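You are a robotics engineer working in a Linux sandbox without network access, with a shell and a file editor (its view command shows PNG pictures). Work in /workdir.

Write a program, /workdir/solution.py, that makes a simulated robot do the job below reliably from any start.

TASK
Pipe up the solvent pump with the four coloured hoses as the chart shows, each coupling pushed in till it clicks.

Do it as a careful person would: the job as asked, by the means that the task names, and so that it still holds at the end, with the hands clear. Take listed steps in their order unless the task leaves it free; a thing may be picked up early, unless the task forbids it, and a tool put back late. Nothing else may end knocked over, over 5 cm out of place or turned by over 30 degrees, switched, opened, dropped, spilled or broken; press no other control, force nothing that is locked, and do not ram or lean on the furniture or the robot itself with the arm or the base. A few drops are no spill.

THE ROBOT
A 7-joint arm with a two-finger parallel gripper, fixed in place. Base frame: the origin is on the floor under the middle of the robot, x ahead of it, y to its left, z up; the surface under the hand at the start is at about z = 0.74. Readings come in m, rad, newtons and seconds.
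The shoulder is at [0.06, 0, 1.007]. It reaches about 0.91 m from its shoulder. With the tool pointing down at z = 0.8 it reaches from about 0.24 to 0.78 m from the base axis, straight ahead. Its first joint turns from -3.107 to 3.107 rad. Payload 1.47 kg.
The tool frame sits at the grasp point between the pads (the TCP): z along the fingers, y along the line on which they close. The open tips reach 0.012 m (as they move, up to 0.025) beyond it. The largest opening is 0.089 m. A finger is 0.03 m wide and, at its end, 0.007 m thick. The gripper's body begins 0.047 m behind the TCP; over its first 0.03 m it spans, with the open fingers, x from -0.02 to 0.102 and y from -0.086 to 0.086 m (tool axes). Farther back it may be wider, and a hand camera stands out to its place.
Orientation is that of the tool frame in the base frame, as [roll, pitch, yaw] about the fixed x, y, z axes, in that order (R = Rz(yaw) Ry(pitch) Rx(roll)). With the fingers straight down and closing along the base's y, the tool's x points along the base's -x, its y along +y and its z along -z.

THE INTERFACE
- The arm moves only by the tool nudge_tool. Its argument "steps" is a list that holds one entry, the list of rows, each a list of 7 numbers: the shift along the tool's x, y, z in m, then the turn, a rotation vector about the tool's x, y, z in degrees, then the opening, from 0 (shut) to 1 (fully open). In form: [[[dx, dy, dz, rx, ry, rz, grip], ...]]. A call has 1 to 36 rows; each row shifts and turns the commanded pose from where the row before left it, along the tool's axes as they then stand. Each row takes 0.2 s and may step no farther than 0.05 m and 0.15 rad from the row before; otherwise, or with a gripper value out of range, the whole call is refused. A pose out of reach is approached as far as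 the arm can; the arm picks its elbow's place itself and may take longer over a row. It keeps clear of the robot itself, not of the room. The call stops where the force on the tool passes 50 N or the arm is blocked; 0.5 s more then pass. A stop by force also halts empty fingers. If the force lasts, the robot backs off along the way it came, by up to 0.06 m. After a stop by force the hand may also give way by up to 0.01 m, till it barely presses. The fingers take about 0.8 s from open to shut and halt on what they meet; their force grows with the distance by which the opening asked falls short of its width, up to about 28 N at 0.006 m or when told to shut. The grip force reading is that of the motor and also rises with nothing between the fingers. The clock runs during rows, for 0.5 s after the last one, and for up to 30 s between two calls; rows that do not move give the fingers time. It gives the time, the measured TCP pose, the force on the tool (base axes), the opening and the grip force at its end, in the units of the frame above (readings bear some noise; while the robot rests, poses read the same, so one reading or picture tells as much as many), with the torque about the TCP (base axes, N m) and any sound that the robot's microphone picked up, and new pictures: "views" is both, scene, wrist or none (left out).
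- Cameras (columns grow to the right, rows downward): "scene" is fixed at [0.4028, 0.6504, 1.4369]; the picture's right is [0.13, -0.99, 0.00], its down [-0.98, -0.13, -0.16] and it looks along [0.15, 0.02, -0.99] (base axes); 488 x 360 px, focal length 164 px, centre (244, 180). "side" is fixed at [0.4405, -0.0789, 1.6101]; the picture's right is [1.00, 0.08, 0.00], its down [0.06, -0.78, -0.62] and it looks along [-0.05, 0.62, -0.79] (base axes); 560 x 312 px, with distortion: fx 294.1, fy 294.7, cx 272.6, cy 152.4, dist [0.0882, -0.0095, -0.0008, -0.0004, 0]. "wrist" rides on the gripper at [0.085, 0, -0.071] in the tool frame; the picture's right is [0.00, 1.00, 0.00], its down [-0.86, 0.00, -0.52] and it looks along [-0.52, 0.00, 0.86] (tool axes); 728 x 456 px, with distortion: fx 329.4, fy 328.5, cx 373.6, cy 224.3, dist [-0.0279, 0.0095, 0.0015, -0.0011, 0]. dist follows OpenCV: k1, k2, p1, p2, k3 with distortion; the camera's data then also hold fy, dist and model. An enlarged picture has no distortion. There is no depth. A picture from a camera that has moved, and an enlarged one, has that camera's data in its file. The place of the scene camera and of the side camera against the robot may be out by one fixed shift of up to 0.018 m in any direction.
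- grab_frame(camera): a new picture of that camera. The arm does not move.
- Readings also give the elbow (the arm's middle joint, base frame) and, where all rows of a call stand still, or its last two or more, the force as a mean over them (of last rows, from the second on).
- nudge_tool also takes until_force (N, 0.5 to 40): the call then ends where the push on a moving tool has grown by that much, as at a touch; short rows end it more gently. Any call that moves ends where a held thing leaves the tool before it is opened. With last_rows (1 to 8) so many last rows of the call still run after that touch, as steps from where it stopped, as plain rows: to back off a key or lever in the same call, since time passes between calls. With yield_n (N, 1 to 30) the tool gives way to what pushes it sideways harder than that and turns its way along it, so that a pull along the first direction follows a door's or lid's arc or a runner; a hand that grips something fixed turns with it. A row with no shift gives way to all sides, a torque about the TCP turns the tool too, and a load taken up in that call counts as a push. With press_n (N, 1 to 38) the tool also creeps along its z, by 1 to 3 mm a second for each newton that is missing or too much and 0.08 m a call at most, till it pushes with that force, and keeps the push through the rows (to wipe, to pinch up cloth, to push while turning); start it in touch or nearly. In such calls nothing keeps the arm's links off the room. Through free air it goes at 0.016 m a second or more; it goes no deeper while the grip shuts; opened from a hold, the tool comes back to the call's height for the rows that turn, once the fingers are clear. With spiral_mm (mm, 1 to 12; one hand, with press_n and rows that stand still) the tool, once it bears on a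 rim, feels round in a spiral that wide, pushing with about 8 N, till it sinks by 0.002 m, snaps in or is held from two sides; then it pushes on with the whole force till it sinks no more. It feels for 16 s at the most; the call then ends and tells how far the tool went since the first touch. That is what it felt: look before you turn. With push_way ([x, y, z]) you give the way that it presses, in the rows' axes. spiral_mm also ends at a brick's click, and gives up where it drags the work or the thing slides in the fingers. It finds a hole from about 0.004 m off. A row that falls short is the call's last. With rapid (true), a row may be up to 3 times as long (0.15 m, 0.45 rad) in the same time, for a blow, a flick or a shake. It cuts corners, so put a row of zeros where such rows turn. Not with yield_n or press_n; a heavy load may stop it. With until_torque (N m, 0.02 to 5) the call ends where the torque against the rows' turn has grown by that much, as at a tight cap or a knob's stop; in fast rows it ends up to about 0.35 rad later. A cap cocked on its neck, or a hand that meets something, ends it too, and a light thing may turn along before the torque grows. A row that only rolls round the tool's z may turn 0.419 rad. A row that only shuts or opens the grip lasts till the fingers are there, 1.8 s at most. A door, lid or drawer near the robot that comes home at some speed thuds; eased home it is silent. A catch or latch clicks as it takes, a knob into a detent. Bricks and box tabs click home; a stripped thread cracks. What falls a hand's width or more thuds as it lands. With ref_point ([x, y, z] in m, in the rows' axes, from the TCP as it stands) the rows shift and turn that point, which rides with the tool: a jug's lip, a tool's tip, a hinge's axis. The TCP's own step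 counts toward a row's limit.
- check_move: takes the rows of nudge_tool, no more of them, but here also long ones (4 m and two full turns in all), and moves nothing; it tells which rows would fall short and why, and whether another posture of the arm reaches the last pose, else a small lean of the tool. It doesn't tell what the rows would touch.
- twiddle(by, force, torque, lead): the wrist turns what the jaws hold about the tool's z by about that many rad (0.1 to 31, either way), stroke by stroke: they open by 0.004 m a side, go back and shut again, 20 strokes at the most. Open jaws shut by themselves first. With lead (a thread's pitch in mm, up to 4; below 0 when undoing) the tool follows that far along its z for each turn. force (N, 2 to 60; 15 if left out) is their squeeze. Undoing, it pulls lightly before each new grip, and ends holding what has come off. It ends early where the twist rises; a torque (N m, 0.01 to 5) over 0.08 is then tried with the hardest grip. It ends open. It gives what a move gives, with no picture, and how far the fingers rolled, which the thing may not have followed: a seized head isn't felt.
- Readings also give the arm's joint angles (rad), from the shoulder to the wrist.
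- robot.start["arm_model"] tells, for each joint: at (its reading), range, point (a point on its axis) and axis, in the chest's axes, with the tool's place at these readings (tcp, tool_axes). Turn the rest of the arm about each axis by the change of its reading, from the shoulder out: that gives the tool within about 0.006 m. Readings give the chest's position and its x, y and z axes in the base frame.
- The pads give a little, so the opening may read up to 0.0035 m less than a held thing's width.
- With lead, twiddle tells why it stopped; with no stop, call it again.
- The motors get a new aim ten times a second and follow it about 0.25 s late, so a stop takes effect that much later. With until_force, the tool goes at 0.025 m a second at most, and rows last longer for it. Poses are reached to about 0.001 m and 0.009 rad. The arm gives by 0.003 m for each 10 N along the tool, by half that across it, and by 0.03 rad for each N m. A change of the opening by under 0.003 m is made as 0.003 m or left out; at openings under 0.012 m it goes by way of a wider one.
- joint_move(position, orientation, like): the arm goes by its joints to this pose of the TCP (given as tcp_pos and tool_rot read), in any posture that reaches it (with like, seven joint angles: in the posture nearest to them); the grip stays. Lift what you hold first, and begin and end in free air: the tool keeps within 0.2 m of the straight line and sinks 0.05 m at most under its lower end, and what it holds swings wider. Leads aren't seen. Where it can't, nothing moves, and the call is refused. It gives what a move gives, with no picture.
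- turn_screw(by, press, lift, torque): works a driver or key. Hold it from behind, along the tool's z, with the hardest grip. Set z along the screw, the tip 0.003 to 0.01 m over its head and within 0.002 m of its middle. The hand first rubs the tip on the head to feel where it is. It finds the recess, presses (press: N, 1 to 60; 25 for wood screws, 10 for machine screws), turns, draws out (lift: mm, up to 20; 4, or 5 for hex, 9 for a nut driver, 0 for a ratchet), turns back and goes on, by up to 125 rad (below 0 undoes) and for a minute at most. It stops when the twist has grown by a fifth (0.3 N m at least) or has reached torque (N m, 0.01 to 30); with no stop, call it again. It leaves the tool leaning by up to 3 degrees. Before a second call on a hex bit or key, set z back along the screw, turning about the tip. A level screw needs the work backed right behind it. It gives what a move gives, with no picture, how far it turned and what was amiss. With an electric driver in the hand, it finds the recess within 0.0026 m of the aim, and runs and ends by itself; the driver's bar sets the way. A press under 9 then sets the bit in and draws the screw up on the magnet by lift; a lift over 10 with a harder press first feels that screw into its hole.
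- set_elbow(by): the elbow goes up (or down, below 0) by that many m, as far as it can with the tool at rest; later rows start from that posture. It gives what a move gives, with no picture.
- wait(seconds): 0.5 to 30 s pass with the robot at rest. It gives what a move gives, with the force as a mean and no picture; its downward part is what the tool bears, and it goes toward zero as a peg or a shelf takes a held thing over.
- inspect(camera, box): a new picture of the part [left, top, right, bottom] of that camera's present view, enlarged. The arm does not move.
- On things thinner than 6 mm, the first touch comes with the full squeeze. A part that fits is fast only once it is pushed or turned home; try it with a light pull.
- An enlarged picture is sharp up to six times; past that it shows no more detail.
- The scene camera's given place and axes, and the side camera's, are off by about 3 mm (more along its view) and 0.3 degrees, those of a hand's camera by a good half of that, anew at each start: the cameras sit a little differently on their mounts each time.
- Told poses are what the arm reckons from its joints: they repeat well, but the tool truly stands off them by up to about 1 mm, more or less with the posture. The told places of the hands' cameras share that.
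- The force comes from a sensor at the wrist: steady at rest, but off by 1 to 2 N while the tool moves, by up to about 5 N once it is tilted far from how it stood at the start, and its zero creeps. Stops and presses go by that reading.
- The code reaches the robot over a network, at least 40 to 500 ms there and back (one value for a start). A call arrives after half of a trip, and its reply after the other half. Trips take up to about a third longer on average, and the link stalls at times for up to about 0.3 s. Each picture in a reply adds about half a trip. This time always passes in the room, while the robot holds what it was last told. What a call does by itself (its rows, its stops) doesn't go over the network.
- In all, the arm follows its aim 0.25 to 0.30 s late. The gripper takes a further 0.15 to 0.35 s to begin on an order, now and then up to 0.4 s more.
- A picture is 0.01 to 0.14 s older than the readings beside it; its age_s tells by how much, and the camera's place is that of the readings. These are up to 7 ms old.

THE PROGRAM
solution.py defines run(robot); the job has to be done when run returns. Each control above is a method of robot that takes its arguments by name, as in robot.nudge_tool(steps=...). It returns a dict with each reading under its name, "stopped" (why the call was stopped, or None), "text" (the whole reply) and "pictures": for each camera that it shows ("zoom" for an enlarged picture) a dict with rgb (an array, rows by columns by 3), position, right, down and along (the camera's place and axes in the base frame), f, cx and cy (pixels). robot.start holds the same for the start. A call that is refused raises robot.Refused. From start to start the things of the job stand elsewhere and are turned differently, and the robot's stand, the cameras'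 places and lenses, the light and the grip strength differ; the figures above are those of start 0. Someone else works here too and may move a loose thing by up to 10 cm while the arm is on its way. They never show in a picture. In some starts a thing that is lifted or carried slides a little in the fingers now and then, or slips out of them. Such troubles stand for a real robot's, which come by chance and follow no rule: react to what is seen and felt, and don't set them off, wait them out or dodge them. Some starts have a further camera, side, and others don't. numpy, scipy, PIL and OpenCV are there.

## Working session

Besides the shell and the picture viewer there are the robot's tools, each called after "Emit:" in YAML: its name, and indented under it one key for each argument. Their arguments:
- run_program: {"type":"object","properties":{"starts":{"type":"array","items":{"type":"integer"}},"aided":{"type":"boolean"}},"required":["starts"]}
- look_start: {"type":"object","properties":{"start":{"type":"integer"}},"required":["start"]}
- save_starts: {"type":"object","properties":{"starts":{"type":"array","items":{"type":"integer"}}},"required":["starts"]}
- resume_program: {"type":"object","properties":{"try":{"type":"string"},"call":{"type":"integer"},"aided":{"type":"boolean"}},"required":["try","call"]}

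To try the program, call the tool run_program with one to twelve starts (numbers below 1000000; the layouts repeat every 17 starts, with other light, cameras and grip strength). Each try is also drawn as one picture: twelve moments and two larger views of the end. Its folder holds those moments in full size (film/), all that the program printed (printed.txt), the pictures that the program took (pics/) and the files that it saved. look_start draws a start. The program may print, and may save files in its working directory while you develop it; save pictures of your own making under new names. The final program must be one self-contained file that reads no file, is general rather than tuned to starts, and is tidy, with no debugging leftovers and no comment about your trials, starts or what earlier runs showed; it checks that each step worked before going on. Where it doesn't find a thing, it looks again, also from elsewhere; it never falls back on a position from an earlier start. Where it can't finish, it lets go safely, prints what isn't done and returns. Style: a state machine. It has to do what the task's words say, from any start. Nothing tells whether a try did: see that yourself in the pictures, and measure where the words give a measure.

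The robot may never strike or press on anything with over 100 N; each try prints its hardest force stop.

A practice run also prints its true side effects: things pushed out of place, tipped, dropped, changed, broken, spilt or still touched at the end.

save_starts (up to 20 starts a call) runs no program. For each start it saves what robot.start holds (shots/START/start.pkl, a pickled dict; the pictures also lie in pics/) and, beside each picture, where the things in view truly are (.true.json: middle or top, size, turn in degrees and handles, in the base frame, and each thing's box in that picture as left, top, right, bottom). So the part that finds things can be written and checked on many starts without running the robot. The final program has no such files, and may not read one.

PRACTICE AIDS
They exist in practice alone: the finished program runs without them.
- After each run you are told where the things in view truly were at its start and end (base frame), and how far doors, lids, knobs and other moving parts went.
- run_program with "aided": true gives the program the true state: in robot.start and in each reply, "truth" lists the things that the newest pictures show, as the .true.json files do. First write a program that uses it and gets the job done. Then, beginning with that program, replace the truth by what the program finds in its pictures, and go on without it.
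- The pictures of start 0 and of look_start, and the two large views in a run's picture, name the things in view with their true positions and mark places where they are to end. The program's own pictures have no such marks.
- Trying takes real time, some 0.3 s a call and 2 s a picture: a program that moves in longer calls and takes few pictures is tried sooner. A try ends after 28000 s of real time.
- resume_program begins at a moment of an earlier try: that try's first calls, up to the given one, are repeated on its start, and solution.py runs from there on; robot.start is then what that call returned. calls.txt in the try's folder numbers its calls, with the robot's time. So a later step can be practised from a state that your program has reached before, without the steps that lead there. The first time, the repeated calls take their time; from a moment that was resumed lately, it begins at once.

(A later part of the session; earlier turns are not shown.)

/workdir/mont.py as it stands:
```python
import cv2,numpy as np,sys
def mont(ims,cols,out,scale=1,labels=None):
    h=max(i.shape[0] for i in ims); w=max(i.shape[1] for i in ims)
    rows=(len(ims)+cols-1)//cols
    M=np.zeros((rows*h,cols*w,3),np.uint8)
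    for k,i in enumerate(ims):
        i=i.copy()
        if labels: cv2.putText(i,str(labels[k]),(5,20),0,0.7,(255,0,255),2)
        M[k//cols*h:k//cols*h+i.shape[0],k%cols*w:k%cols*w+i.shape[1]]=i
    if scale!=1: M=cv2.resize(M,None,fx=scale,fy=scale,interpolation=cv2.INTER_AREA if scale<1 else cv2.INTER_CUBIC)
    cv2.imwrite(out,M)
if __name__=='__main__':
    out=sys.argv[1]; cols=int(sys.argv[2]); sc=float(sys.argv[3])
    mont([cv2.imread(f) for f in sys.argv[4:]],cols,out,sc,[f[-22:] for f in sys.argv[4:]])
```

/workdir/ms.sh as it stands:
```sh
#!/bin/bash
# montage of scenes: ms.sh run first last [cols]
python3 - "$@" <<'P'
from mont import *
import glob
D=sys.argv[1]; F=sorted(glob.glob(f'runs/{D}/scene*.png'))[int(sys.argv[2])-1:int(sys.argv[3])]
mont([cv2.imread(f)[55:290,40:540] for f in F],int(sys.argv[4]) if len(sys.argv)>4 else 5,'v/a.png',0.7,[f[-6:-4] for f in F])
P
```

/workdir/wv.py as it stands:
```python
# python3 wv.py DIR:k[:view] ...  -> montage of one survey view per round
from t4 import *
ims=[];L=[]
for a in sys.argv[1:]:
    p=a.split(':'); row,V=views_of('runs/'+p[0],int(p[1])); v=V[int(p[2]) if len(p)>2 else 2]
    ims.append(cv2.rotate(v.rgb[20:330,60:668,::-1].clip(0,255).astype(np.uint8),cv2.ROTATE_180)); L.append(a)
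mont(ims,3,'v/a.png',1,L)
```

Emit:
run_program:
  starts: [34,39,40,41,46,48,50,43,60,44,49,36]

```text
start 34: the program ran to its end; ended at 1105 s after 505 calls; force stops 0; side effects: none; picture: runs/019_start34/film.png
truly, at the start (base frame, m): green hose middle [0.257, 0.54, 0.743]; green coupling middle [0.291, 0.639, 0.747], turned -49.0 degrees; green coupling middle [0.36, 0.561, 0.747], turned -48.0 degrees; red hose middle [0.326, 0.412, 0.743]; red coupling middle [0.385, 0.498, 0.747], turned -64.0 degrees; red coupling middle [0.431, 0.405, 0.747], turned -64.0 degrees; blue hose middle [0.476, 0.293, 0.743]; blue coupling middle [0.521, 0.387, 0.747], turned -55.0 degrees; blue coupling middle [0.58, 0.302, 0.747], turned -55.0 degrees; yellow hose middle [0.53, 0.233, 0.745]; yellow coupling middle [0.533, 0.338, 0.748], turned -31.0 degrees; yellow coupling middle [0.622, 0.284, 0.747], turned -31.0 degrees
truly, at the end (base frame, m): green hose middle [0.364, 0.492, 0.757]; green coupling middle [0.361, 0.612, 0.77], turned -44.0 degrees; green coupling middle [0.485, 0.489, 0.77], turned -45.0 degrees; red hose middle [0.526, 0.319, 0.755]; red coupling middle [0.561, 0.412, 0.77], turned -45.0 degrees; red coupling middle [0.617, 0.355, 0.769], turned -44.0 degrees; blue hose middle [0.319, 0.545, 0.763]; blue coupling middle [0.3, 0.674, 0.77], turned -44.0 degrees; blue coupling middle [0.448, 0.526, 0.77], turned -46.0 degrees; yellow hose middle [0.402, 0.454, 0.759]; yellow coupling middle [0.397, 0.575, 0.77], turned -44.0 degrees; yellow coupling middle [0.524, 0.449, 0.77], turned -45.0 degrees
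All four hoses are connected.

start 39: the program ran to its end; ended at 844 s after 405 calls; force stops 0; side effects: none; picture: runs/019_start39/film.png
truly, at the start (base frame, m): green hose middle [0.382, 0.312, 0.743]; green coupling middle [0.474, 0.363, 0.747], turned -91.0 degrees; green coupling middle [0.472, 0.259, 0.747], turned -91.0 degrees; red hose middle [0.403, 0.162, 0.743]; red coupling middle [0.496, 0.21, 0.747], turned -93.0 degrees; red coupling middle [0.491, 0.106, 0.747], turned -93.0 degrees; blue hose middle [0.471, 0.037, 0.743]; blue coupling middle [0.564, 0.086, 0.747], turned -92.0 degrees; blue coupling middle [0.56, -0.018, 0.747], turned -92.0 degrees; yellow hose middle [0.452, -0.087, 0.743]; yellow coupling middle [0.556, -0.074, 0.747], turned -113.0 degrees; yellow coupling middle [0.516, -0.17, 0.747], turned -113.0 degrees
truly, at the end (base frame, m): green hose middle [0.506, 0.141, 0.758]; green coupling middle [0.588, 0.228, 0.77], turned -90.0 degrees; green coupling middle [0.588, 0.053, 0.77], turned -91.0 degrees; red hose middle [0.498, -0.095, 0.755]; red coupling middle [0.588, -0.055, 0.77], turned -90.0 degrees; red coupling middle [0.588, -0.135, 0.77], turned -90.0 degrees; blue hose middle [0.512, 0.211, 0.759]; blue coupling middle [0.588, 0.315, 0.77], turned -90.0 degrees; blue coupling middle [0.588, 0.105, 0.77], turned -91.0 degrees; yellow hose middle [0.506, 0.087, 0.756]; yellow coupling middle [0.588, 0.176, 0.77], turned -89.0 degrees; yellow coupling middle [0.588, -0.003, 0.77], turned -91.0 degrees
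All four hoses are connected.

start 40: the program ran to its end; ended at 1062 s after 511 calls; force stops 0; side effects: none; picture: runs/019_start40/film.png
truly, at the start (base frame, m): green hose middle [0.569, 0.282, 0.743]; green coupling middle [0.67, 0.309, 0.747], turned -105.0 degrees; green coupling middle [0.643, 0.208, 0.747], turned -105.0 degrees; red hose middle [0.573, -0.025, 0.743]; red coupling middle [0.676, 0.019, 0.747], turned -93.0 degrees; red coupling middle [0.648, -0.093, 0.747], turned -99.0 degrees; blue hose middle [0.571, -0.006, 0.745]; blue coupling middle [0.624, 0.074, 0.747], turned -68.0 degrees; blue coupling middle [0.677, 0.0, 0.747], turned -60.0 degrees; yellow hose middle [0.572, -0.313, 0.743]; yellow coupling middle [0.62, -0.22, 0.747], turned -57.0 degrees; yellow coupling middle [0.676, -0.307, 0.747], turned -57.0 degrees
truly, at the end (base frame, m): green hose middle [0.605, 0.041, 0.758]; green coupling middle [0.688, 0.128, 0.77], turned -90.0 degrees; green coupling middle [0.688, -0.047, 0.77], turned -90.0 degrees; red hose middle [0.598, -0.196, 0.756]; red coupling middle [0.688, -0.155, 0.77], turned -90.0 degrees; red coupling middle [0.688, -0.235, 0.77], turned -90.0 degrees; blue hose middle [0.612, 0.111, 0.757]; blue coupling middle [0.688, 0.215, 0.77], turned -89.0 degrees; blue coupling middle [0.688, 0.005, 0.77], turned -92.0 degrees; yellow hose middle [0.605, -0.014, 0.76]; yellow coupling middle [0.688, 0.076, 0.77], turned -89.0 degrees; yellow coupling middle [0.688, -0.103, 0.77], turned -90.0 degrees
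All four hoses are connected.

start 41: the program ran to its end; ended at 979 s after 480 calls; force stops 0; side effects: none; picture: runs/019_start41/film.png
truly, at the start (base frame, m): green hose middle [0.366, 0.29, 0.743]; green coupling middle [0.461, 0.333, 0.747], turned -95.0 degrees; green coupling middle [0.452, 0.229, 0.747], turned -95.0 degrees; red hose middle [0.372, 0.144, 0.743]; red coupling middle [0.476, 0.161, 0.747], turned -111.0 degrees; red coupling middle [0.439, 0.064, 0.747], turned -110.0 degrees; blue hose middle [0.354, -0.026, 0.743]; blue coupling middle [0.451, 0.011, 0.747], turned -99.0 degrees; blue coupling middle [0.436, -0.092, 0.747], turned -99.0 degrees; yellow hose middle [0.353, -0.247, 0.743]; yellow coupling middle [0.404, -0.156, 0.747], turned -59.0 degrees; yellow coupling middle [0.458, -0.245, 0.747], turned -59.0 degrees
truly, at the end (base frame, m): green hose middle [0.406, 0.091, 0.756]; green coupling middle [0.488, 0.178, 0.77], turned -90.0 degrees; green coupling middle [0.488, 0.003, 0.77], turned -91.0 degrees; red hose middle [0.398, -0.146, 0.755]; red coupling middle [0.488, -0.105, 0.77], turned -90.0 degrees; red coupling middle [0.487, -0.185, 0.77], turned -90.0 degrees; blue hose middle [0.413, 0.16, 0.762]; blue coupling middle [0.488, 0.265, 0.77], turned -89.0 degrees; blue coupling middle [0.488, 0.055, 0.77], turned -90.0 degrees; yellow hose middle [0.405, 0.037, 0.758]; yellow coupling middle [0.488, 0.126, 0.77], turned -89.0 degrees; yellow coupling middle [0.488, -0.053, 0.769], turned -91.0 degrees
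All four hoses are connected.

start 46: the program ran to its end; ended at 1254 s after 608 calls; force stops 0; side effects: none; picture: runs/019_start46/film.png
truly, at the start (base frame, m): green hose middle [0.35, 0.214, 0.745]; green coupling middle [0.44, 0.278, 0.747], turned -82.0 degrees; green coupling middle [0.439, 0.15, 0.748], turned -97.0 degrees; red hose middle [0.422, 0.15, 0.743]; red coupling middle [0.502, 0.217, 0.747], turned -80.0 degrees; red coupling middle [0.522, 0.115, 0.747], turned -82.0 degrees; blue hose middle [0.406, 0.023, 0.743]; blue coupling middle [0.504, 0.06, 0.747], turned -99.0 degrees; blue coupling middle [0.487, -0.043, 0.747], turned -99.0 degrees; yellow hose middle [0.313, -0.027, 0.743]; yellow coupling middle [0.39, 0.044, 0.748], turned -77.0 degrees; yellow coupling middle [0.414, -0.059, 0.747], turned -78.0 degrees
truly, at the end (base frame, m): green hose middle [0.455, 0.14, 0.757]; green coupling middle [0.538, 0.227, 0.77], turned -88.0 degrees; green coupling middle [0.538, 0.053, 0.77], turned -90.0 degrees; red hose middle [0.448, -0.096, 0.755]; red coupling middle [0.538, -0.055, 0.77], turned -90.0 degrees; red coupling middle [0.538, -0.135, 0.77], turned -90.0 degrees; blue hose middle [0.462, 0.211, 0.762]; blue coupling middle [0.538, 0.315, 0.77], turned -90.0 degrees; blue coupling middle [0.538, 0.105, 0.77], turned -91.0 degrees; yellow hose middle [0.455, 0.087, 0.76]; yellow coupling middle [0.538, 0.176, 0.77], turned -89.0 degrees; yellow coupling middle [0.538, -0.003, 0.77], turned -91.0 degrees
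All four hoses are connected.

start 48: the program ran to its end; ended at 995 s after 464 calls; force stops 0; side effects: none; picture: runs/019_start48/film.png
truly, at the start (base frame, m): green hose middle [0.407, 0.373, 0.743]; green coupling middle [0.49, 0.436, 0.747], turned -83.0 degrees; green coupling middle [0.503, 0.332, 0.747], turned -83.0 degrees; red hose middle [0.383, 0.145, 0.744]; red coupling middle [0.487, 0.172, 0.747], turned -104.0 degrees; red coupling middle [0.453, 0.068, 0.748], turned -108.0 degrees; blue hose middle [0.441, 0.037, 0.743]; blue coupling middle [0.508, 0.118, 0.747], turned -69.0 degrees; blue coupling middle [0.545, 0.02, 0.747], turned -69.0 degrees; yellow hose middle [0.408, -0.097, 0.743]; yellow coupling middle [0.499, -0.045, 0.747], turned -90.0 degrees; yellow coupling middle [0.499, -0.149, 0.747], turned -90.0 degrees
truly, at the end (base frame, m): green hose middle [0.506, 0.191, 0.756]; green coupling middle [0.588, 0.278, 0.77], turned -89.0 degrees; green coupling middle [0.588, 0.103, 0.77], turned -90.0 degrees; red hose middle [0.498, -0.046, 0.755]; red coupling middle [0.588, -0.005, 0.77], turned -90.0 degrees; red coupling middle [0.588, -0.085, 0.77], turned -89.0 degrees; blue hose middle [0.511, 0.26, 0.762]; blue coupling middle [0.588, 0.365, 0.77], turned -89.0 degrees; blue coupling middle [0.588, 0.155, 0.77], turned -91.0 degrees; yellow hose middle [0.506, 0.137, 0.759]; yellow coupling middle [0.588, 0.226, 0.77], turned -89.0 degrees; yellow coupling middle [0.588, 0.047, 0.77], turned -91.0 degrees
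All four hoses are connected.

start 50: the program ran to its end; ended at 2746 s after 1163 calls; force stops 2, the hardest at 50 N; side effects: none; picture: runs/019_start50/film.png
truly, at the start (base frame, m): green hose middle [0.525, 0.318, 0.743]; green coupling middle [0.603, 0.389, 0.747], turned -78.0 degrees; green coupling middle [0.625, 0.287, 0.747], turned -78.0 degrees; red hose middle [0.504, 0.152, 0.745]; red coupling middle [0.587, 0.224, 0.747], turned -75.0 degrees; red coupling middle [0.598, 0.123, 0.748], turned -75.0 degrees; blue hose middle [0.477, 0.052, 0.746]; blue coupling middle [0.575, 0.061, 0.747], turned -117.0 degrees; blue coupling middle [0.545, -0.028, 0.747], turned -112.0 degrees; yellow hose middle [0.483, -0.101, 0.743]; yellow coupling middle [0.585, -0.077, 0.747], turned -107.0 degrees; yellow coupling middle [0.555, -0.177, 0.747], turned -107.0 degrees
truly, at the end (base frame, m): green hose middle [0.555, 0.14, 0.759]; green coupling middle [0.638, 0.228, 0.77], turned -90.0 degrees; green coupling middle [0.638, 0.053, 0.77], turned -91.0 degrees; red hose middle [0.564, 0.098, 0.747]; red coupling middle [0.56, 0.171, 0.749], turned -152.0 degrees; red coupling middle [0.599, 0.181, 0.748], turned 137.0 degrees; blue hose middle [0.563, 0.211, 0.755]; blue coupling middle [0.638, 0.314, 0.77], turned -88.0 degrees; blue coupling middle [0.638, 0.106, 0.77], turned -92.0 degrees; yellow hose middle [0.556, 0.086, 0.756]; yellow coupling middle [0.638, 0.175, 0.77], turned -88.0 degrees; yellow coupling middle [0.638, -0.003, 0.77], turned -91.0 degrees
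Not connected: B OUT, WASTE

start 43: the program ran to its end; ended at 1676 s after 710 calls; force stops 0; side effects: none; picture: runs/019_start43/film.png
truly, at the start (base frame, m): green hose middle [0.372, 0.08, 0.745]; green coupling middle [0.418, 0.174, 0.748], turned -55.0 degrees; green coupling middle [0.476, 0.088, 0.747], turned -56.0 degrees; red hose middle [0.319, 0.074, 0.743]; red coupling middle [0.414, 0.117, 0.747], turned -97.0 degrees; red coupling middle [0.404, 0.014, 0.747], turned -95.0 degrees; blue hose middle [0.356, -0.072, 0.743]; blue coupling middle [0.454, -0.035, 0.747], turned -99.0 degrees; blue coupling middle [0.438, -0.137, 0.747], turned -98.0 degrees; yellow hose middle [0.568, -0.178, 0.805]; yellow coupling middle [0.597, -0.144, 0.75], turned -95.0 degrees; yellow coupling middle [0.578, -0.256, 0.748], turned -94.0 degrees
truly, at the end (base frame, m): green hose middle [0.405, 0.041, 0.756]; green coupling middle [0.488, 0.127, 0.77], turned -87.0 degrees; green coupling middle [0.488, -0.046, 0.77], turned -92.0 degrees; red hose middle [0.399, -0.199, 0.754]; red coupling middle [0.488, -0.155, 0.77], turned -90.0 degrees; red coupling middle [0.488, -0.235, 0.77], turned -90.0 degrees; blue hose middle [0.412, 0.111, 0.757]; blue coupling middle [0.488, 0.215, 0.769], turned -89.0 degrees; blue coupling middle [0.488, 0.005, 0.77], turned -91.0 degrees; yellow hose middle [0.461, 0.0, 0.819]; yellow coupling middle [0.487, 0.076, 0.771], turned -87.0 degrees; yellow coupling middle [0.486, -0.103, 0.771], turned -91.0 degrees
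All four hoses are connected.

start 60: the program ran to its end; ended at 1711 s after 733 calls; force stops 0; side effects: none; picture: runs/019_start60/film.png
truly, at the start (base frame, m): green hose middle [0.372, 0.08, 0.745]; green coupling middle [0.418, 0.174, 0.748], turned -55.0 degrees; green coupling middle [0.476, 0.088, 0.747], turned -56.0 degrees; red hose middle [0.319, 0.074, 0.743]; red coupling middle [0.414, 0.117, 0.747], turned -97.0 degrees; red coupling middle [0.404, 0.014, 0.747], turned -95.0 degrees; blue hose middle [0.356, -0.072, 0.743]; blue coupling middle [0.454, -0.035, 0.747], turned -99.0 degrees; blue coupling middle [0.438, -0.137, 0.747], turned -98.0 degrees; yellow hose middle [0.568, -0.178, 0.805]; yellow coupling middle [0.597, -0.144, 0.75], turned -95.0 degrees; yellow coupling middle [0.578, -0.256, 0.748], turned -94.0 degrees; spares carton middle [0.725, -0.41, 0.975], turned -93.0 degrees; stock jar middle [0.725, -0.41, 1.242], turned -99.0 degrees; spares carton middle [0.725, -0.482, 0.975], turned -90.0 degrees
truly, at the end (base frame, m): green hose middle [0.403, 0.04, 0.762]; green coupling middle [0.487, 0.127, 0.77], turned -88.0 degrees; green coupling middle [0.487, -0.046, 0.77], turned -92.0 degrees; red hose middle [0.399, -0.192, 0.752]; red coupling middle [0.488, -0.155, 0.77], turned -90.0 degrees; red coupling middle [0.488, -0.235, 0.77], turned -90.0 degrees; blue hose middle [0.41, 0.11, 0.766]; blue coupling middle [0.488, 0.214, 0.77], turned -88.0 degrees; blue coupling middle [0.488, 0.006, 0.77], turned -92.0 degrees; yellow hose middle [0.44, -0.015, 0.797]; yellow coupling middle [0.472, -0.001, 0.75], turned -72.0 degrees; yellow coupling middle [0.488, -0.103, 0.77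], turned -91.0 degrees
Not connected: DRAIN

start 44: the program ran to its end; ended at 1399 s after 639 calls; force stops 0; side effects: none; picture: runs/019_start44/film.png
truly, at the start (base frame, m): green hose middle [0.587, 0.277, 0.743]; green coupling middle [0.657, 0.35, 0.747], turned -88.0 degrees; red hose middle [0.425, 0.082, 0.745]; red coupling middle [0.466, 0.169, 0.747], turned -57.0 degrees; red coupling middle [0.52, 0.113, 0.748], turned -43.0 degrees; blue hose middle [0.454, 0.091, 0.743]; blue coupling middle [0.546, 0.138, 0.747], turned -95.0 degrees; blue coupling middle [0.542, 0.026, 0.747], turned -98.0 degrees; yellow hose middle [0.47, -0.035, 0.743]; yellow coupling middle [0.577, -0.028, 0.747], turned -113.0 degrees; yellow coupling middle [0.527, -0.12, 0.747], turned -114.0 degrees
truly, at the end (base frame, m): green hose middle [0.509, 0.093, 0.761]; green coupling middle [0.588, 0.178, 0.77], turned -91.0 degrees; green coupling middle [0.588, 0.003, 0.77], turned -90.0 degrees; red hose middle [0.498, -0.145, 0.756]; red coupling middle [0.588, -0.105, 0.77], turned -90.0 degrees; red coupling middle [0.588, -0.185, 0.77], turned -90.0 degrees; blue hose middle [0.512, 0.161, 0.758]; blue coupling middle [0.588, 0.265, 0.77], turned -89.0 degrees; blue coupling middle [0.588, 0.055, 0.77], turned -91.0 degrees; yellow hose middle [0.506, 0.037, 0.755]; yellow coupling middle [0.588, 0.126, 0.77], turned -89.0 degrees; yellow coupling middle [0.588, -0.053, 0.77], turned -92.0 degrees
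All four hoses are connected.

start 49: the program ran to its end; ended at 1465 s after 550 calls; force stops 0; side effects: none; picture: runs/019_start49/film.png
truly, at the start (base frame, m): green hose middle [0.626, 0.367, 0.743]; green coupling middle [0.717, 0.418, 0.747], turned -90.0 degrees; red hose middle [0.517, 0.302, 0.743]; red coupling middle [0.602, 0.363, 0.748], turned -85.0 degrees; red coupling middle [0.613, 0.258, 0.747], turned -85.0 degrees; blue hose middle [0.511, 0.065, 0.743]; blue coupling middle [0.58, 0.14, 0.747], turned -71.0 degrees; blue coupling middle [0.614, 0.049, 0.747], turned -71.0 degrees; yellow hose middle [0.522, -0.045, 0.743]; yellow coupling middle [0.625, -0.016, 0.747], turned -104.0 degrees; yellow coupling middle [0.595, -0.118, 0.747], turned -103.0 degrees
truly, at the end (base frame, m): green hose middle [0.556, 0.19, 0.76]; green coupling middle [0.638, 0.278, 0.77], turned -90.0 degrees; green coupling middle [0.638, 0.103, 0.77], turned -90.0 degrees; red hose middle [0.545, -0.044, 0.765]; red coupling middle [0.638, -0.005, 0.771], turned -90.0 degrees; red coupling middle [0.638, -0.085, 0.771], turned -91.0 degrees; blue hose middle [0.562, 0.261, 0.757]; blue coupling middle [0.638, 0.365, 0.77], turned -89.0 degrees; blue coupling middle [0.638, 0.155, 0.77], turned -91.0 degrees; yellow hose middle [0.555, 0.137, 0.755]; yellow coupling middle [0.638, 0.225, 0.77], turned -88.0 degrees; yellow coupling middle [0.638, 0.048, 0.77], turned -92.0 degrees
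All four hoses are connected.

start 36: the program ran to its end; ended at 1338 s after 635 calls; force stops 0; side effects: none; picture: runs/019_start36/film.png
truly, at the start (base frame, m): green hose middle [0.48, 0.303, 0.743]; green coupling middle [0.585, 0.299, 0.747], turned -122.0 degrees; green coupling middle [0.53, 0.211, 0.747], turned -122.0 degrees; red hose middle [0.422, 0.121, 0.743]; red coupling middle [0.527, 0.126, 0.747], turned -119.0 degrees; red coupling middle [0.472, 0.023, 0.747], turned -125.0 degrees; blue hose middle [0.423, 0.02, 0.745]; blue coupling middle [0.506, 0.085, 0.748], turned -81.0 degrees; blue coupling middle [0.521, -0.02, 0.747], turned -82.0 degrees; yellow hose middle [0.405, -0.175, 0.743]; yellow coupling middle [0.46, -0.085, 0.747], turned -61.0 degrees; yellow coupling middle [0.51, -0.177, 0.747], turned -61.0 degrees
truly, at the end (base frame, m): green hose middle [0.455, 0.04, 0.761]; green coupling middle [0.538, 0.128, 0.77], turned -90.0 degrees; green coupling middle [0.538, -0.047, 0.77], turned -90.0 degrees; red hose middle [0.448, -0.195, 0.757]; red coupling middle [0.538, -0.155, 0.77], turned -90.0 degrees; red coupling middle [0.538, -0.235, 0.77], turned -90.0 degrees; blue hose middle [0.462, 0.111, 0.758]; blue coupling middle [0.538, 0.215, 0.77], turned -89.0 degrees; blue coupling middle [0.538, 0.005, 0.77], turned -91.0 degrees; yellow hose middle [0.455, -0.013, 0.759]; yellow coupling middle [0.538, 0.076, 0.77], turned -89.0 degrees; yellow coupling middle [0.537, -0.103, 0.77], turned -91.0 degrees
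All four hoses are connected.
```

```bash
cd /workdir; python3 sm.py runs/019_start50 runs/019_start60 runs/019_start43
```

```text
== runs/019_start50
#1@32 grasp yellow[-66,-168,8]h-17p0>2 z26.1 OK15N
#2@90 grasp yellow[-131,-64,9]h-52p-8>5 z27.6 OK13N
#3@147 grasp blue[-75,-29,8]h-28p0>0 z26.7 OK15N
#4@207 grasp blue[-163,77,8]h-70p3>3 z28.1 OK16N
#5@255 grasp green[-46,299,7]h11p1>1 z26.3 OK16N
#6@313 grasp green[-80,-19,9]h-26p-5>4 z28.2 OK17N
#7@368 fetch red o20.4 z35.1 [-53,-8,25]>[-225,-190] MISS
#8@394 fetch red o20.0 z34.6 [-53,-14,25]>[-225,-190] MISS
#9@421 fetch red o20.0 z34.7 [-53,-12,25]>[-225,-190] MISS
#10@448 fetch red o20.4 z35.1 [-53,-9,25]>[-225,-190] MISS
#11@474 fetch red o19.6 z34.3 [-53,-12,25]>[-225,-190] MISS
#12@506 fetch red o20.0 z34.9 [-53,-12,25]>[-225,-190] MISS
#13@532 fetch red o19.6 z34.5 [-53,-12,25]>[-225,-190] MISS
#14@559 fetch red o19.6 z34.6 [-53,-11,25]>[-225,-190] MISS
#15@585 fetch red o19.6 z34.6 [-53,-12,25]>[-225,-190] MISS
#16@611 fetch red o19.6 z34.8 [-52,-10,25]>[-225,-190] MISS
#17@637 fetch red !642:1N(: the force on the tool passed it) o20.4 z35.3 [-53,-7,25]>[-225,-190] MISS
#18@663 fetch red !668:1N(: the force on the tool passed it) o20.4 z35.8 [-53,-8,25]>[-225,-190] MISS
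#19@689 fetch red o19.6 z34.7 [-53,-10,25]>[-225,-190] MISS
#20@716 fetch red o20.0 z34.8 [-53,-7,25]>[-225,-190] MISS
#21@742 fetch red o20.4 z34.8 [-53,-10,25]>[-225,-190] MISS
#22@768 fetch red o20.0 z35.5 [-53,-7,25]>[-225,-190] MISS
#23@794 fetch red o20.0 z34.6 [-53,-10,25]>[-225,-190] MISS
#24@820 fetch red o20.0 z34.9 [-52,-12,25]>[-225,-190] MISS
#25@847 fetch red o20.4 z34.5 [-53,-7,25]>[-225,-190] MISS
#26@874 fetch red o19.6 z34.8 [-52,-10,25]>[-225,-190] MISS
#27@901 fetch red o20.0 z34.9 [-53,-7,25]>[-225,-190] MISS
#28@927 fetch red o20.0 z34.4 [-53,-8,25]>[-225,-190] MISS
#29@953 fetch red o20.0 z34.8 [-53,-10,25]>[-225,-190] MISS
#30@979 fetch red o20.4 z34.9 [-52,-11,25]>[-225,-190] MISS
#31@1005 fetch red o20.4 z34.6 [-53,-8,25]>[-225,-190] MISS
#32@1031 fetch red o20.4 z34.9 [-52,-11,25]>[-225,-190] MISS
#33@1057 fetch red o19.6 z34.6 [-53,-12,25]>[-225,-190] MISS
#34@1084 fetch red o20.0 z34.7 [-53,-11,25]>[-225,-190] MISS
#35@1110 fetch red o19.6 z34.6 [-53,-10,25]>[-225,-190] MISS
#36@1136 fetch red o20.0 z35.3 [-53,-7,25]>[-225,-190] MISS
#37@1163
== runs/019_start60
#1@31
#2@48 fetch yellow o4.3 z129.8 [75,-156,131]>[-130,-130]
#3@85 grasp green[-83,185,9]h35p-1>1 z27.2 OK12N
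#4@128 pull green[-76,35,8]h-21p0 o4.3 z26.9 [-142,60,25]>[-143,10]
#5@165 grasp green[-99,-44,9]h-56p-7>4 z31.0 OK14N
#6@213 grasp red[-89,30,8]h-5p3>7 z26.6 !224:5N carry->let_go
#7@238 grasp red[-92,30,9]h-3p1>7 z26.8 !249:5N carry->let_go
#8@263 grasp yellow[-127,-141,9]h-18p0>5 z31.6 OK16N
#9@309 pull yellow[-64,46,8]h19p0 grasp blue[-63,-128,8]h-1p3>3 z28.9 OK15N
#10@353 grasp blue[-183,125,10]h69p-2>0 z67.8 FAIL sh [0.97 1.  ] open 0.0324
#11@372 grasp blue[-183,125,10]h69p-2>0 z67.8 FAIL sh [1. 1.] open 0.0324
#12@394 pull yellow pull blue[-183,125,10]h69p-2 o19.5 z65.8 [-201,77,26]>[-175,149] MISS
#13@410 pull yellow pull blue[-183,125,10]h70p-2 o19.9 z67.8 [-200,80,26]>[-175,152] MISS
#14@426 pull yellow pull blue[-183,125,10]h69p-2 o3.9 z30.1 [-206,1,31]>[-177,73]
#15@463 pull yellow grasp blue[-191,152,10]h82p-2>0 z94.3 FAIL sh [1. 1.] open 0.0218
#16@486 pull yellow grasp blue[-191,152,10]h81p-1>0 z94.4 FAIL sh [1. 1.] open 0.0215
#17@507 pull yellow pull blue[-191,152,10]h82p-1 o19.9 z143.1 [-209,45,28]>[-155,127] MISS
#18@539 pull yellow pull blue[-192,152,10]h81p-1 o19.9 z57.5 [-207,33,29]>[-160,116] MISS
#19@560 pull yellow pull blue[-191,152,10]h81p-1 o3.9 z29.3 [-201,20,30]>[-164,102]
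#20@582 pull yellow grasp blue[-118,220,10]h69p-2>0 z30.8 OK13N
#21@622 pull yellow[-32,12,11]h41p15 grasp red[-53,158,8]h-60p-2>6 z30.7 OK13N
#22@669 grasp red[-71,-267,9]h-21p-8>7 z29.8 OK14N
#23@708 pull yellow survey yellow[-76,78,67]h96p0
#24@718 pull yellow survey yellow[-16,6,60]h38p0
#25@728 pull yellow finish yellow[-77,78,66]h98p0
== runs/019_start43
#1@28
#2@42 fetch yellow o4.0 z129.8 [75,-161,132]>[-130,-130]
#3@82 grasp green[-82,185,8]h35p-2>1 z26.6 OK15N
#4@135 pull green[-74,34,8]h-20p0 o4.5 z26.1 [-142,60,25]>[-143,13]
#5@168 pull green[-100,-46,9]h-57p-5 o4.0 z25.8 [-172,65,26]>[-185,98]
#6@198 pull green[-126,-19,12]h-55p-7 o4.5 z26.0 [-184,69,25]>[-162,40]
#7@229 pull green[-106,-50,8]h-58p-6 o4.0 z26.6 [-174,80,26]>[-172,77]
#8@251 pull green[-72,-35,9]h-50p-7 o4.0 z26.2 [-159,60,25]>[-162,63]
#9@282 pull green[-63,-19,9]h-35p-7 o20.0 z37.3 [-172,96,25]>[-169,89] MISS
#10@298 pull green[-63,-19,9]h-35p-6 o4.0 z26.2 [-171,80,25]>[-161,61]
#11@329 grasp green[-60,-37,8]h-42p-6>4 z27.5 OK14N
#12@369 grasp red[-82,37,8]h2p2>7 z25.9 OK15N
#13@414 pull red[-53,-96,9]h12p-3 o4.0 z27.4 [-167,-160,28]>[-155,-169]
#14@436 grasp red[-92,-52,11]h48p-16>6 z30.2 OK13N
#15@476 grasp yellow[-127,-89,9]h19p-1>2 z30.6 OK15N
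#16@525 grasp yellow[-53,40,8]h-37p0>5 z26.6 no9Nd2.9 no15Nd-2.8 no15Nd-2.3 OK21N !576:4N !577:12N !579:12N
#17@596 grasp blue[-57,9,7]h6p2>0 z25.9 !607:4N carry->let_go
#18@621 grasp blue[-73,-107,8]h-11p2>3 z26.1 OK16N !655:5N !657:5N
#19@669 grasp blue[-115,159,9]h50p-8>0 z28.0 OK15N
#20@709
```

```bash
cd /workdir && Q=1 python3 sm.py runs/019_start{34,39,40,41,46,48,44,49,36}
```

```text
== runs/019_start34
#6@285 pull yellow[-101,19,9]h22p-1 o3.9 z25.5 [-150,-5,25]>[-120,13]
#8@373 fetch blue o4.8 z26.1 [-206,-168,25]>[-185,90]
#11@505
== runs/019_start39
#9@405
== runs/019_start40
#5@239 grasp green[-29,319,7]h-16p1>1 z110.5 FAIL sh [0.44 1.  ] open 0.0324
#9@426 pull yellow[-153,54,8]h61p0 o4.4 z26.1 [-178,7,25]>[-176,39]
#11@511
== runs/019_start41
#7@303 fetch blue o4.5 z27.0 [-197,-73,25]>[-185,-40]
#9@397 pull blue o4.5 z27.2 [-132,135,25]>[-120,47]
#11@478
== runs/019_start46
#1@23 grasp green[-110,60,9]h-7p-3>4 z27.4 no34Nd6.1
#2@75 shove green[-17,-38,30]h0p7>4 no33Nd5.4
#3@116 shove green[-17,-37,30]h-1p4>4 OK25N
#8@348 pull yellow[-78,-56,8]h-30p-3 o4.2 z25.7 [-171,10,26]>[-180,19]
#10@436 fetch blue o4.6 z25.9 [-195,-80,25]>[-185,120]
#11@467 fetch blue o4.2 z25.1 [-184,132,25]>[-185,120]
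#14@608
== runs/019_start48
#7@324 fetch blue o4.8 z26.4 [-204,-125,25]>[-185,90]
#10@463
== runs/019_start44
#1@27 fetch green o19.5 z30.3 [-60,233,25]>[-225,-150] MISS
#4@162 fetch green o4.5 z26.3 [-61,245,25]>[-225,-190]
#8@367 pull green[-92,11,9]h-6p-7 o3.9 z27.8 [-164,29,29]>[-124,22]
#9@400 pull green[-63,-5,9]h-6p-4 o3.9 z29.1 [-160,46,30]>[-128,62]
#11@491 fetch red o4.8 z26.3 [-219,9,25]>[-225,-190]
#14@638
== runs/019_start49
#3@113 fetch green o4.3 z26.1 [-59,188,25]>[-185,-100]
#6@222 grasp green[-109,-189,7]h-45p-1>4 z26.6 !237:4N carry->let_go
#7@251 grasp green[-113,-188,7]h-42p-3>4 z26.5 !262:3N carry->let_go
#10@374 fetch green o4.3 z26.4 [-222,-97,25]>[-195,190]
#11@409 fetch green o4.3 z25.9 [-189,214,25]>[-195,190]
#14@550
== runs/019_start36
#2@78 grasp blue[-90,100,8]h-31p-1>3 z26.4 no33Nd7.9
#3@131 shove blue[-16,15,29]h-2p4>3 OK27N
#6@300 grasp green[34,309,8]h-34p1>1 z33.8 FAIL sh [1. 1.] open 0.0224
#7@327 grasp green[34,308,9]h-33p1>1 z33.9 FAIL sh [1. 1.] open 0.0221
#8@356 fetch green o4.3 z25.3 [-112,341,25]>[-195,-90]
#11@499 fetch red o4.3 z25.8 [-178,142,25]>[-225,-190]
#14@635
```

```bash
cd /workdir && sed -n '369,384p;636,646p' runs/019_start50/moves.txt | cut -c1-210; grep -n "survey: #[67] \|survey: #17" runs/019_start50/log.txt | cut -c1-300; python3 wv.py 019_start50:7:1 019_start50:7:2 019_start50:7:3; ls runs/019_start50 | head -20
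```

```text
444 joint_move 978.6 [0.5194, 0.2106, 1.0085] [-3.136, -0.417, -3.137] [-0.4, 1.2, -1.1] 0.0888 [0.363, 0.461, -0.005, 1.285, 0.141, 1.791, -2.787]  {'position': [0.5193393992005654, 0.21003130199088482, 1.0085
445 nudge_tool 980.0 [0.5797, 0.2095, 0.9777] [3.138, -0.424, 3.141] [-0.3, 1.2, -1.4] 0.0888 [0.319, 0.745, 0.0, 0.918, 0.14, 1.88, -2.806]  
447 nudge_tool 982.2 [0.4494, 0.3396, 1.04] [3.135, -0.003, 3.142] [-0.1, 0.5, -0.8] 0.0888 [0.611, 0.127, 0.112, 1.679, -0.007, 1.333, -2.419]  
449 nudge_tool 991.7 [0.4493, 0.3392, 1.0097] [3.135, -0.003, 3.142] [-0.2, 0.5, -0.9] 0.0888 [0.606, 0.133, 0.115, 1.759, -0.007, 1.25, -2.421]  
450 joint_move 997.2 [0.5198, 0.0813, 1.0085] [-3.141, 0.0, -1.464] [-0.1, 0.3, -1.0] 0.0888 [0.349, -0.033, -0.171, 1.958, -0.007, 1.216, 1.644]  {'position': [0.5196504135545574, 0.08133009167715416, 1.008347
451 nudge_tool 999.1 [0.5969, 0.0817, 0.8628] [-3.14, 0.002, -1.462] [-0.1, 0.3, -0.9] 0.0204 [0.304, 0.36, -0.168, 1.89, 0.077, 0.895, 1.56]  
452 nudge_tool 1002.8 [0.5967, 0.0815, 0.7972] [-3.14, 0.002, -1.462] [-0.1, 0.3, -0.8] 0.0204 [0.293, 0.471, -0.154, 1.937, 0.105, 0.74, 1.541]  
453 nudge_tool 1005.0 [0.5981, 0.0822, 0.773] [-3.136, 0.002, -1.463] [-1.1, 0.5, 0.4] 0.0204 [0.29, 0.522, -0.147, 1.939, 0.117, 0.682, 1.534] stopped in row 6: the force on the tool changed by as much as was 
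454 nudge_tool 1006.0 [0.5974, 0.0813, 0.7737] [3.136, -0.002, -1.461] [-0.7, 1.2, 0.2] 0.0204 [0.29, 0.524, -0.148, 1.93, 0.113, 0.7, 1.534]  
455 nudge_tool 1009.1 [0.5974, 0.0814, 0.8338] [3.135, 0.0, -1.462] [-0.2, 0.2, -1.0] 0.0204 [0.304, 0.412, -0.166, 1.904, 0.089, 0.838, 1.553]  
456 nudge_tool 1020.0 [0.5203, 0.0818, 1.0086] [3.135, -0.001, -1.462] [-0.4, 0.1, -1.3] 0.0603 [0.34, -0.026, -0.162, 1.948, -0.005, 1.225, 1.642]  
457 nudge_tool 1023.5 [0.4522, -0.1601, 1.0395] [3.141, -0.01, -3.135] [-0.1, 0.2, -1.1] 0.0888 [-0.024, -0.192, -0.33, 2.025, -0.066, 1.309, 2.805]  
459 nudge_tool 1024.8 [0.4533, -0.1603, 1.0102] [-3.138, -0.019, -3.133] [-0.2, 0.1, -0.9] 0.0888 [-0.028, -0.171, -0.328, 2.087, -0.068, 1.236, 2.805]  
460 joint_move 1026.4 [0.5199, -0.03, 1.0089] [-3.14, -0.414, -3.14] [-0.3, 1.1, -1.1] 0.0888 [0.688, 0.463, -0.96, 1.491, 0.258, 1.782, 2.843]  {'position': [0.5202147788975259, -0.029962719115238998, 1.008600
461 nudge_tool 1027.8 [0.5803, -0.0295, 0.9774] [-3.14, -0.426, -3.136] [-0.8, 0.9, -1.5] 0.0888 [0.471, 0.723, -0.859, 1.18, 0.393, 1.862, 2.815]  
463 nudge_tool 1029.4 [0.5203, -0.03, 1.0087] [-3.14, -0.426, -3.136] [-0.6, 0.7, -1.3] 0.0888 [0.668, 0.475, -0.946, 1.471, 0.26, 1.799, 2.84]  
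773 nudge_tool 1782.9 [0.5983, 0.0833, 0.7729] [-3.135, -0.004, -1.499] [-0.7, -0.5, 0.2] 0.02 [0.295, 0.522, -0.15, 1.939, 0.112, 0.682, 1.58] stopped in row 6: the force on the tool changed by as much as was 
774 nudge_tool 1783.8 [0.598, 0.0832, 0.7741] [3.135, 0.0, -1.499] [-2.2, -0.8, 1.2] 0.02 [0.291, 0.527, -0.147, 1.923, 0.115, 0.705, 1.574]  
775 nudge_tool 1787.1 [0.5982, 0.0829, 0.8337] [3.131, -0.002, -1.499] [0.4, -0.5, -1.3] 0.02 [0.304, 0.417, -0.166, 1.895, 0.089, 0.846, 1.592]  
776 nudge_tool 1798.0 [0.5209, 0.0818, 1.0086] [3.131, -0.002, -1.497] [0.2, -0.5, -1.2] 0.0601 [0.34, -0.021, -0.162, 1.943, -0.003, 1.23, 1.677]  
777 nudge_tool 1801.5 [0.4526, -0.161, 1.0389] [3.138, -0.007, -3.138] [0.3, -0.5, -1.2] 0.0888 [-0.023, -0.19, -0.335, 2.023, -0.063, 1.306, 2.803]  
779 nudge_tool 1802.8 [0.4544, -0.1619, 1.0096] [3.133, -0.016, -3.136] [0.5, -0.4, -1.2] 0.0888 [-0.028, -0.164, -0.339, 2.082, -0.056, 1.234, 2.794]  
780 joint_move 1804.5 [0.5204, -0.0299, 1.0085] [-3.14, -0.421, -3.142] [-0.3, 0.3, -1.7] 0.0888 [0.674, 0.471, -0.951, 1.478, 0.26, 1.792, 2.843]  {'position': [0.5202147788975259, -0.029962719115238998, 1.008
781 nudge_tool 1805.8 [0.5798, -0.0295, 0.9794] [3.14, -0.42, -3.133] [0.3, 0.1, -1.2] 0.0888 [0.475, 0.71, -0.855, 1.19, 0.387, 1.855, 2.813]  
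783 nudge_tool 1807.3 [0.5194, -0.0298, 1.0083] [3.14, -0.417, -3.133] [-0.2, 0.3, -1.6] 0.0888 [0.675, 0.459, -0.944, 1.491, 0.253, 1.784, 2.843]  
784 joint_move 1811.2 [0.4847, 0.0301, 1.0084] [3.018, 0.227, -0.035] [0.6, -0.3, -1.0] 0.0888 [0.892, 0.038, -0.785, 1.861, -0.065, 1.494, 0.138]  {'position': [0.4845910759271683, 0.029990587999213142, 1.0084
785 joint_move 1815.2 [0.4498, 0.089, 1.0087] [3.136, 0.0, -3.135] [0.4, -0.1, -1.0] 0.0888 [1.299, -0.463, -0.916, 2.175, -0.374, 1.281, -2.599]  {'position': [0.4497821518543366, 0.0897811759984265, 1.0086039
36:[313 t679 r900] survey: #6 red[-90, 81, 10]h118p11 red[-51, 92, 8]h47p1 green[-80, -19, 9]h-26p-5 | in [0, 1, 2, 3, 5] gaps [np.float64(0.2), np.float64(-0.1), np.float64(0.3), np.float64(0.3), np.float64(0.7)] shows [1.0, 1.0, 1.0, 1.0, 1.0]
42:[368 t788 r1030] survey: #7 red[-51, 91, 8]h48p2 red[-90, 81, 10]h114p5 | in [0, 1, 2, 3, 4, 5] gaps [np.float64(0.6), np.float64(-0.5), np.float64(0.2), np.float64(0.2), np.float64(0.3), np.float64(0.4)] shows [1.0, 1.0, 1.0, 1.0, 1.0, 1.0]
102:[637 t1438 r1781] survey: #17 red[-90, 80, 10]h117p7 red[-51, 91, 8]h48p1 | in [0, 1, 2, 3, 4, 5] gaps [np.float64(0.3), np.float64(-0.3), np.float64(0.3), np.float64(0.4), np.float64(0.3), np.float64(0.5)] shows [1.0, 1.0, 1.0, 1.0, 1.0, 1.0]
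calls.txt
film
film.png
log.txt
moves.txt
pics
printed.txt
scene01.pkl
scene01.png
scene02.pkl
scene02.png
scene03.pkl
scene03.png
scene04.pkl
scene04.png
scene05.pkl
scene05.png
scene06.pkl
scene06.png
scene07.pkl
```

View /workdir/v/a.png

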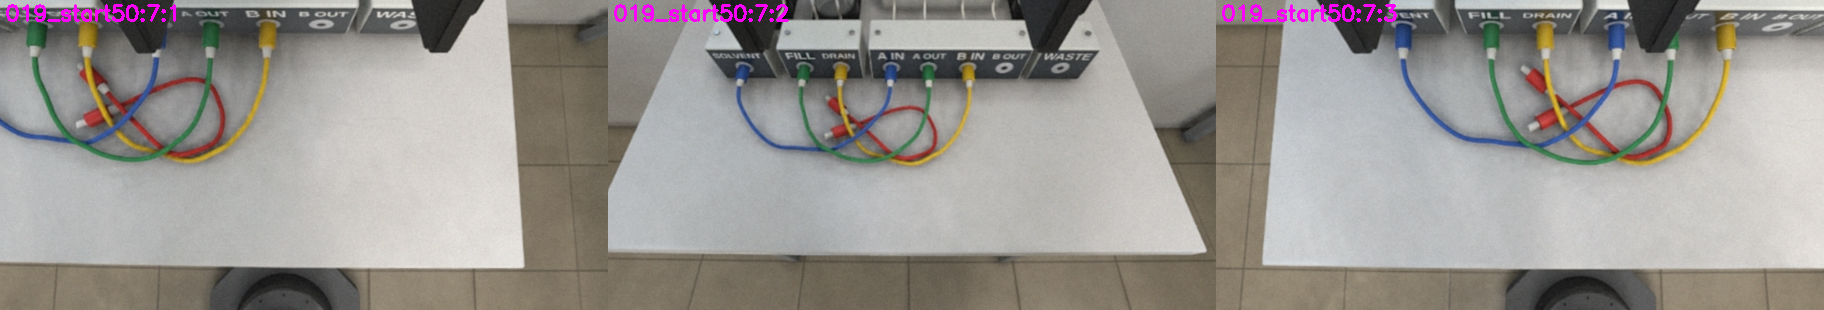

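```bash
cd /workdir && grep -E "^(63[7-9]|64[0-4]|66[6-9]|670|37[0-6]) " runs/019_start50/moves.txt | cut -c1-330; grep -n "64[123]" runs/019_start50/calls.txt | head -5 | cut -c1-400; cat runs/019_start50/printed.txt | tail -5
```

```text
370 joint_move 804.1 [0.52, 0.0823, 1.008] [-3.14, 0.002, -1.471] [-0.1, 0.3, -0.7] 0.0883 [0.347, -0.033, -0.168, 1.96, -0.005, 1.213, 1.653]  {'position': [0.519647253048711, 0.08243771842779818, 1.0083470110363026], 'like': [0.17751421177302162, -0.033007164684542206, -4.008045612581557e-05, 1.9589561152565171, 2.357696185806
371 nudge_tool 806.1 [0.5967, 0.082, 0.8635] [3.142, -0.003, -1.471] [-0.2, 0.3, -0.6] 0.0204 [0.304, 0.36, -0.166, 1.89, 0.07, 0.899, 1.576]  
372 nudge_tool 809.9 [0.5961, 0.082, 0.7971] [3.142, -0.003, -1.471] [-0.1, 0.4, -0.6] 0.0204 [0.295, 0.471, -0.152, 1.937, 0.096, 0.74, 1.559]  
373 nudge_tool 812.1 [0.5975, 0.0834, 0.7732] [-3.138, -0.004, -1.471] [-0.8, 0.4, 0.0] 0.0204 [0.291, 0.522, -0.145, 1.937, 0.108, 0.686, 1.553] stopped in row 6: the force on the tool changed by as much as was asked; the commanded pose now lies on the row's line, as far along as the tool got 
374 nudge_tool 813.0 [0.5977, 0.0833, 0.7737] [3.14, 0.002, -1.47] [-1.1, 0.2, 0.5] 0.0204 [0.286, 0.524, -0.141, 1.93, 0.113, 0.696, 1.546]  
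375 nudge_tool 816.2 [0.5976, 0.0828, 0.8338] [3.138, 0.002, -1.471] [-0.3, 0.3, -0.7] 0.0204 [0.298, 0.412, -0.161, 1.906, 0.087, 0.834, 1.562]  
376 nudge_tool 827.0 [0.5209, 0.0825, 1.0093] [3.138, 0.0, -1.47] [-0.2, 0.0, -0.9] 0.0603 [0.333, -0.028, -0.155, 1.95, -0.003, 1.222, 1.649]  
638 nudge_tool 1446.5 [0.4491, 0.3398, 1.0079] [-3.138, 0.002, -3.141] [0.5, -0.1, -1.3] 0.0883 [0.611, 0.136, 0.115, 1.759, -0.019, 1.25, -2.409]  
639 joint_move 1451.9 [0.5192, 0.083, 1.0083] [3.14, 0.002, -1.471] [0.5, 0.0, -1.3] 0.0883 [0.358, -0.033, -0.176, 1.958, -0.003, 1.216, 1.655]  {'position': [0.5196457472134435, 0.08296568926269332, 1.0083466637699081], 'like': [0.1786277830630607, -0.03270086526023394, -4.005734505961589e-05, 1.9586131215842297, 2.35935274837
640 nudge_tool 1453.9 [0.598, 0.0826, 0.8631] [-3.138, 0.0, -1.471] [0.5, -0.2, -1.3] 0.0204 [0.311, 0.363, -0.173, 1.887, 0.079, 0.895, 1.569]  
641 nudge_tool 1457.6 [0.5976, 0.083, 0.798] [-3.138, 0.0, -1.47] [0.6, -0.1, -1.2] 0.0204 [0.302, 0.473, -0.159, 1.932, 0.106, 0.74, 1.552]  
642 nudge_tool 1459.7 [0.5969, 0.0832, 0.7736] [-3.131, -0.002, -1.471] [0.0, -0.3, -1.1] 0.0204 [0.298, 0.517, -0.152, 1.948, 0.119, 0.674, 1.545] stopped in row 6: the force on the tool passed its limit at 50 N (the readings are from after the stop); the commanded pose is now the measured one 
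643 nudge_tool 1460.6 [0.5974, 0.0833, 0.7739] [3.135, -0.002, -1.471] [0.5, -0.2, -1.2] 0.0204 [0.298, 0.525, -0.154, 1.927, 0.117, 0.703, 1.546]  
644 nudge_tool 1463.7 [0.5979, 0.0833, 0.8335] [3.137, -0.002, -1.47] [0.5, -0.2, -1.1] 0.0204 [0.311, 0.415, -0.171, 1.901, 0.091, 0.838, 1.562]  
666 nudge_tool 1519.2 [0.5972, 0.0829, 0.8626] [3.135, 0.0, -1.501] [0.8, -0.2, -1.2] 0.0204 [0.302, 0.367, -0.164, 1.88, 0.075, 0.909, 1.602]  
667 nudge_tool 1523.0 [0.5966, 0.0829, 0.7969] [3.135, 0.0, -1.501] [0.8, 0.1, -1.0] 0.0204 [0.293, 0.478, -0.15, 1.927, 0.101, 0.752, 1.585]  
668 nudge_tool 1525.0 [0.5964, 0.0827, 0.7734] [3.135, 0.0, -1.501] [0.8, -0.1, -0.9] 0.0204 [0.288, 0.524, -0.145, 1.934, 0.112, 0.7, 1.578] stopped in row 6: the force on the tool passed its limit at 50 N (the readings are from after the stop); the commanded pose is now the measured one 
669 nudge_tool 1525.9 [0.5965, 0.0826, 0.7744] [3.135, 0.0, -1.501] [0.5, 0.0, -1.0] 0.0204 [0.288, 0.522, -0.145, 1.932, 0.112, 0.703, 1.578]  
670 nudge_tool 1529.0 [0.5964, 0.0825, 0.8343] [3.136, 0.0, -1.501] [0.8, -0.1, -1.1] 0.0204 [0.302, 0.408, -0.162, 1.909, 0.087, 0.834, 1.593]  
641:641 1457.6 s nudge_tool
642:642 1459.7 s nudge_tool
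643:643 1460.6 s nudge_tool
Not connected: B OUT, WASTE
```

```bash
cd /workdir && ./ms.sh 019_start50 1 8 4; sed -n 1,42p runs/019_start50/log.txt | grep -E "survey|choose" | cut -c1-330
```

```text
[32 t57 r63] survey: #1 red[-51, 32, 9]h15p-2 red[-63, 134, 8]h14p2 yellow[-66, -168, 8]h-17p0 yellow[-96, -267, 9]h-16p2 green[-46, 299, 7]h11p2 green[-25, 197, 7]h12p-0 blue[-75, -29, 8]h-28p1 blue[-105, -119, 8]h-23p0 | in [] gaps [] shows []
[32 t57 r63] choose: y2gr:-2.1 b0gr:-2.0 g4gr:-1.8 y5gr:-1.7 b3gr:-1.4 g1gr:-1.2 yfe:1.0 gfe:1.0 bfe:1.0 r7gr:1.2 r6gr:1.8 rfe:4.0
[90 t196 r247] survey: #2 red[-63, 133, 8]h15p2 red[-51, 32, 9]h15p-3 yellow[-131, -64, 9]h-52p-8 green[-25, 197, 7]h12p0 green[-46, 298, 7]h12p1 blue[-75, -29, 8]h-28p-0 blue[-106, -119, 8]h-22p0 | in [2] gaps [np.float64(0.3)] shows [1.0]
[90 t196 r247] choose: y5gr:-7.0 ypu:-5.0 g1gr:-1.2 g4gr:-1.0 gfe:1.0 r6gr:1.1 r7gr:1.7 b0gr:1.8 b3gr:2.0 rfe:4.0 bfe:4.0
[147 t306 r381] survey: #3 red[-51, 32, 9]h15p-2 red[-63, 133, 8]h14p2 green[-46, 299, 7]h12p1 green[-25, 197, 7]h12p-0 blue[-106, -119, 8]h-23p0 blue[-75, -29, 8]h-28p0 | in [2, 5] gaps [np.float64(0.1), np.float64(0.3)] shows [1.0, 1.0]
[147 t306 r381] choose: b0gr:-1.5 b3gr:-1.4 g1gr:-1.2 g4gr:-1.0 r6gr:0.9 gfe:1.0 bfe:1.0 r7gr:1.6 rfe:4.0
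[207 t442 r577] survey: #4 red[-52, 93, 8]h46p0 red[-91, 82, 9]h120p19 green[-25, 197, 7]h12p1 green[-46, 299, 7]h11p1 blue[-163, 77, 8]h-70p3 | in [0, 2, 5] gaps [np.float64(0.0), np.float64(0.1), np.float64(0.5)] shows [1.0, 1.0, 1.0]
[207 t442 r577] choose: b3gr:-7.0 bpu:-5.0 rfe:1.0 g1gr:1.6 gfe:4.0
[255 t538 r705] survey: #5 red[-52, 93, 8]h47p-1 red[-91, 82, 9]h119p14 green[-25, 197, 8]h12p1 green[-46, 299, 7]h11p1 | in [0, 2, 3, 5] gaps [np.float64(0.2), np.float64(0.1), np.float64(0.4), np.float64(0.4)] shows [1.0, 1.0, 1.0, 1.0]
[255 t538 r706] choose: g1gr:-1.4 rfe:1.0 gfe:1.0
[313 t679 r900] survey: #6 red[-90, 81, 10]h118p11 red[-51, 92, 8]h47p1 green[-80, -19, 9]h-26p-5 | in [0, 1, 2, 3, 5] gaps [np.float64(0.2), np.float64(-0.1), np.float64(0.3), np.float64(0.3), np.float64(0.7)] shows [1.0, 1.0, 1.0, 1.0, 1.0]
[313 t679 r901] choose: g4gr:-6.4 gpu:-5.0 rfe:1.0
[368 t788 r1030] survey: #7 red[-51, 91, 8]h48p2 red[-90, 81, 10]h114p5 | in [0, 1, 2, 3, 4, 5] gaps [np.float64(0.6), np.float64(-0.5), np.float64(0.2), np.float64(0.2), np.float64(0.3), np.float64(0.4)] shows [1.0, 1.0, 1.0, 1.0, 1.0, 1.0]
```

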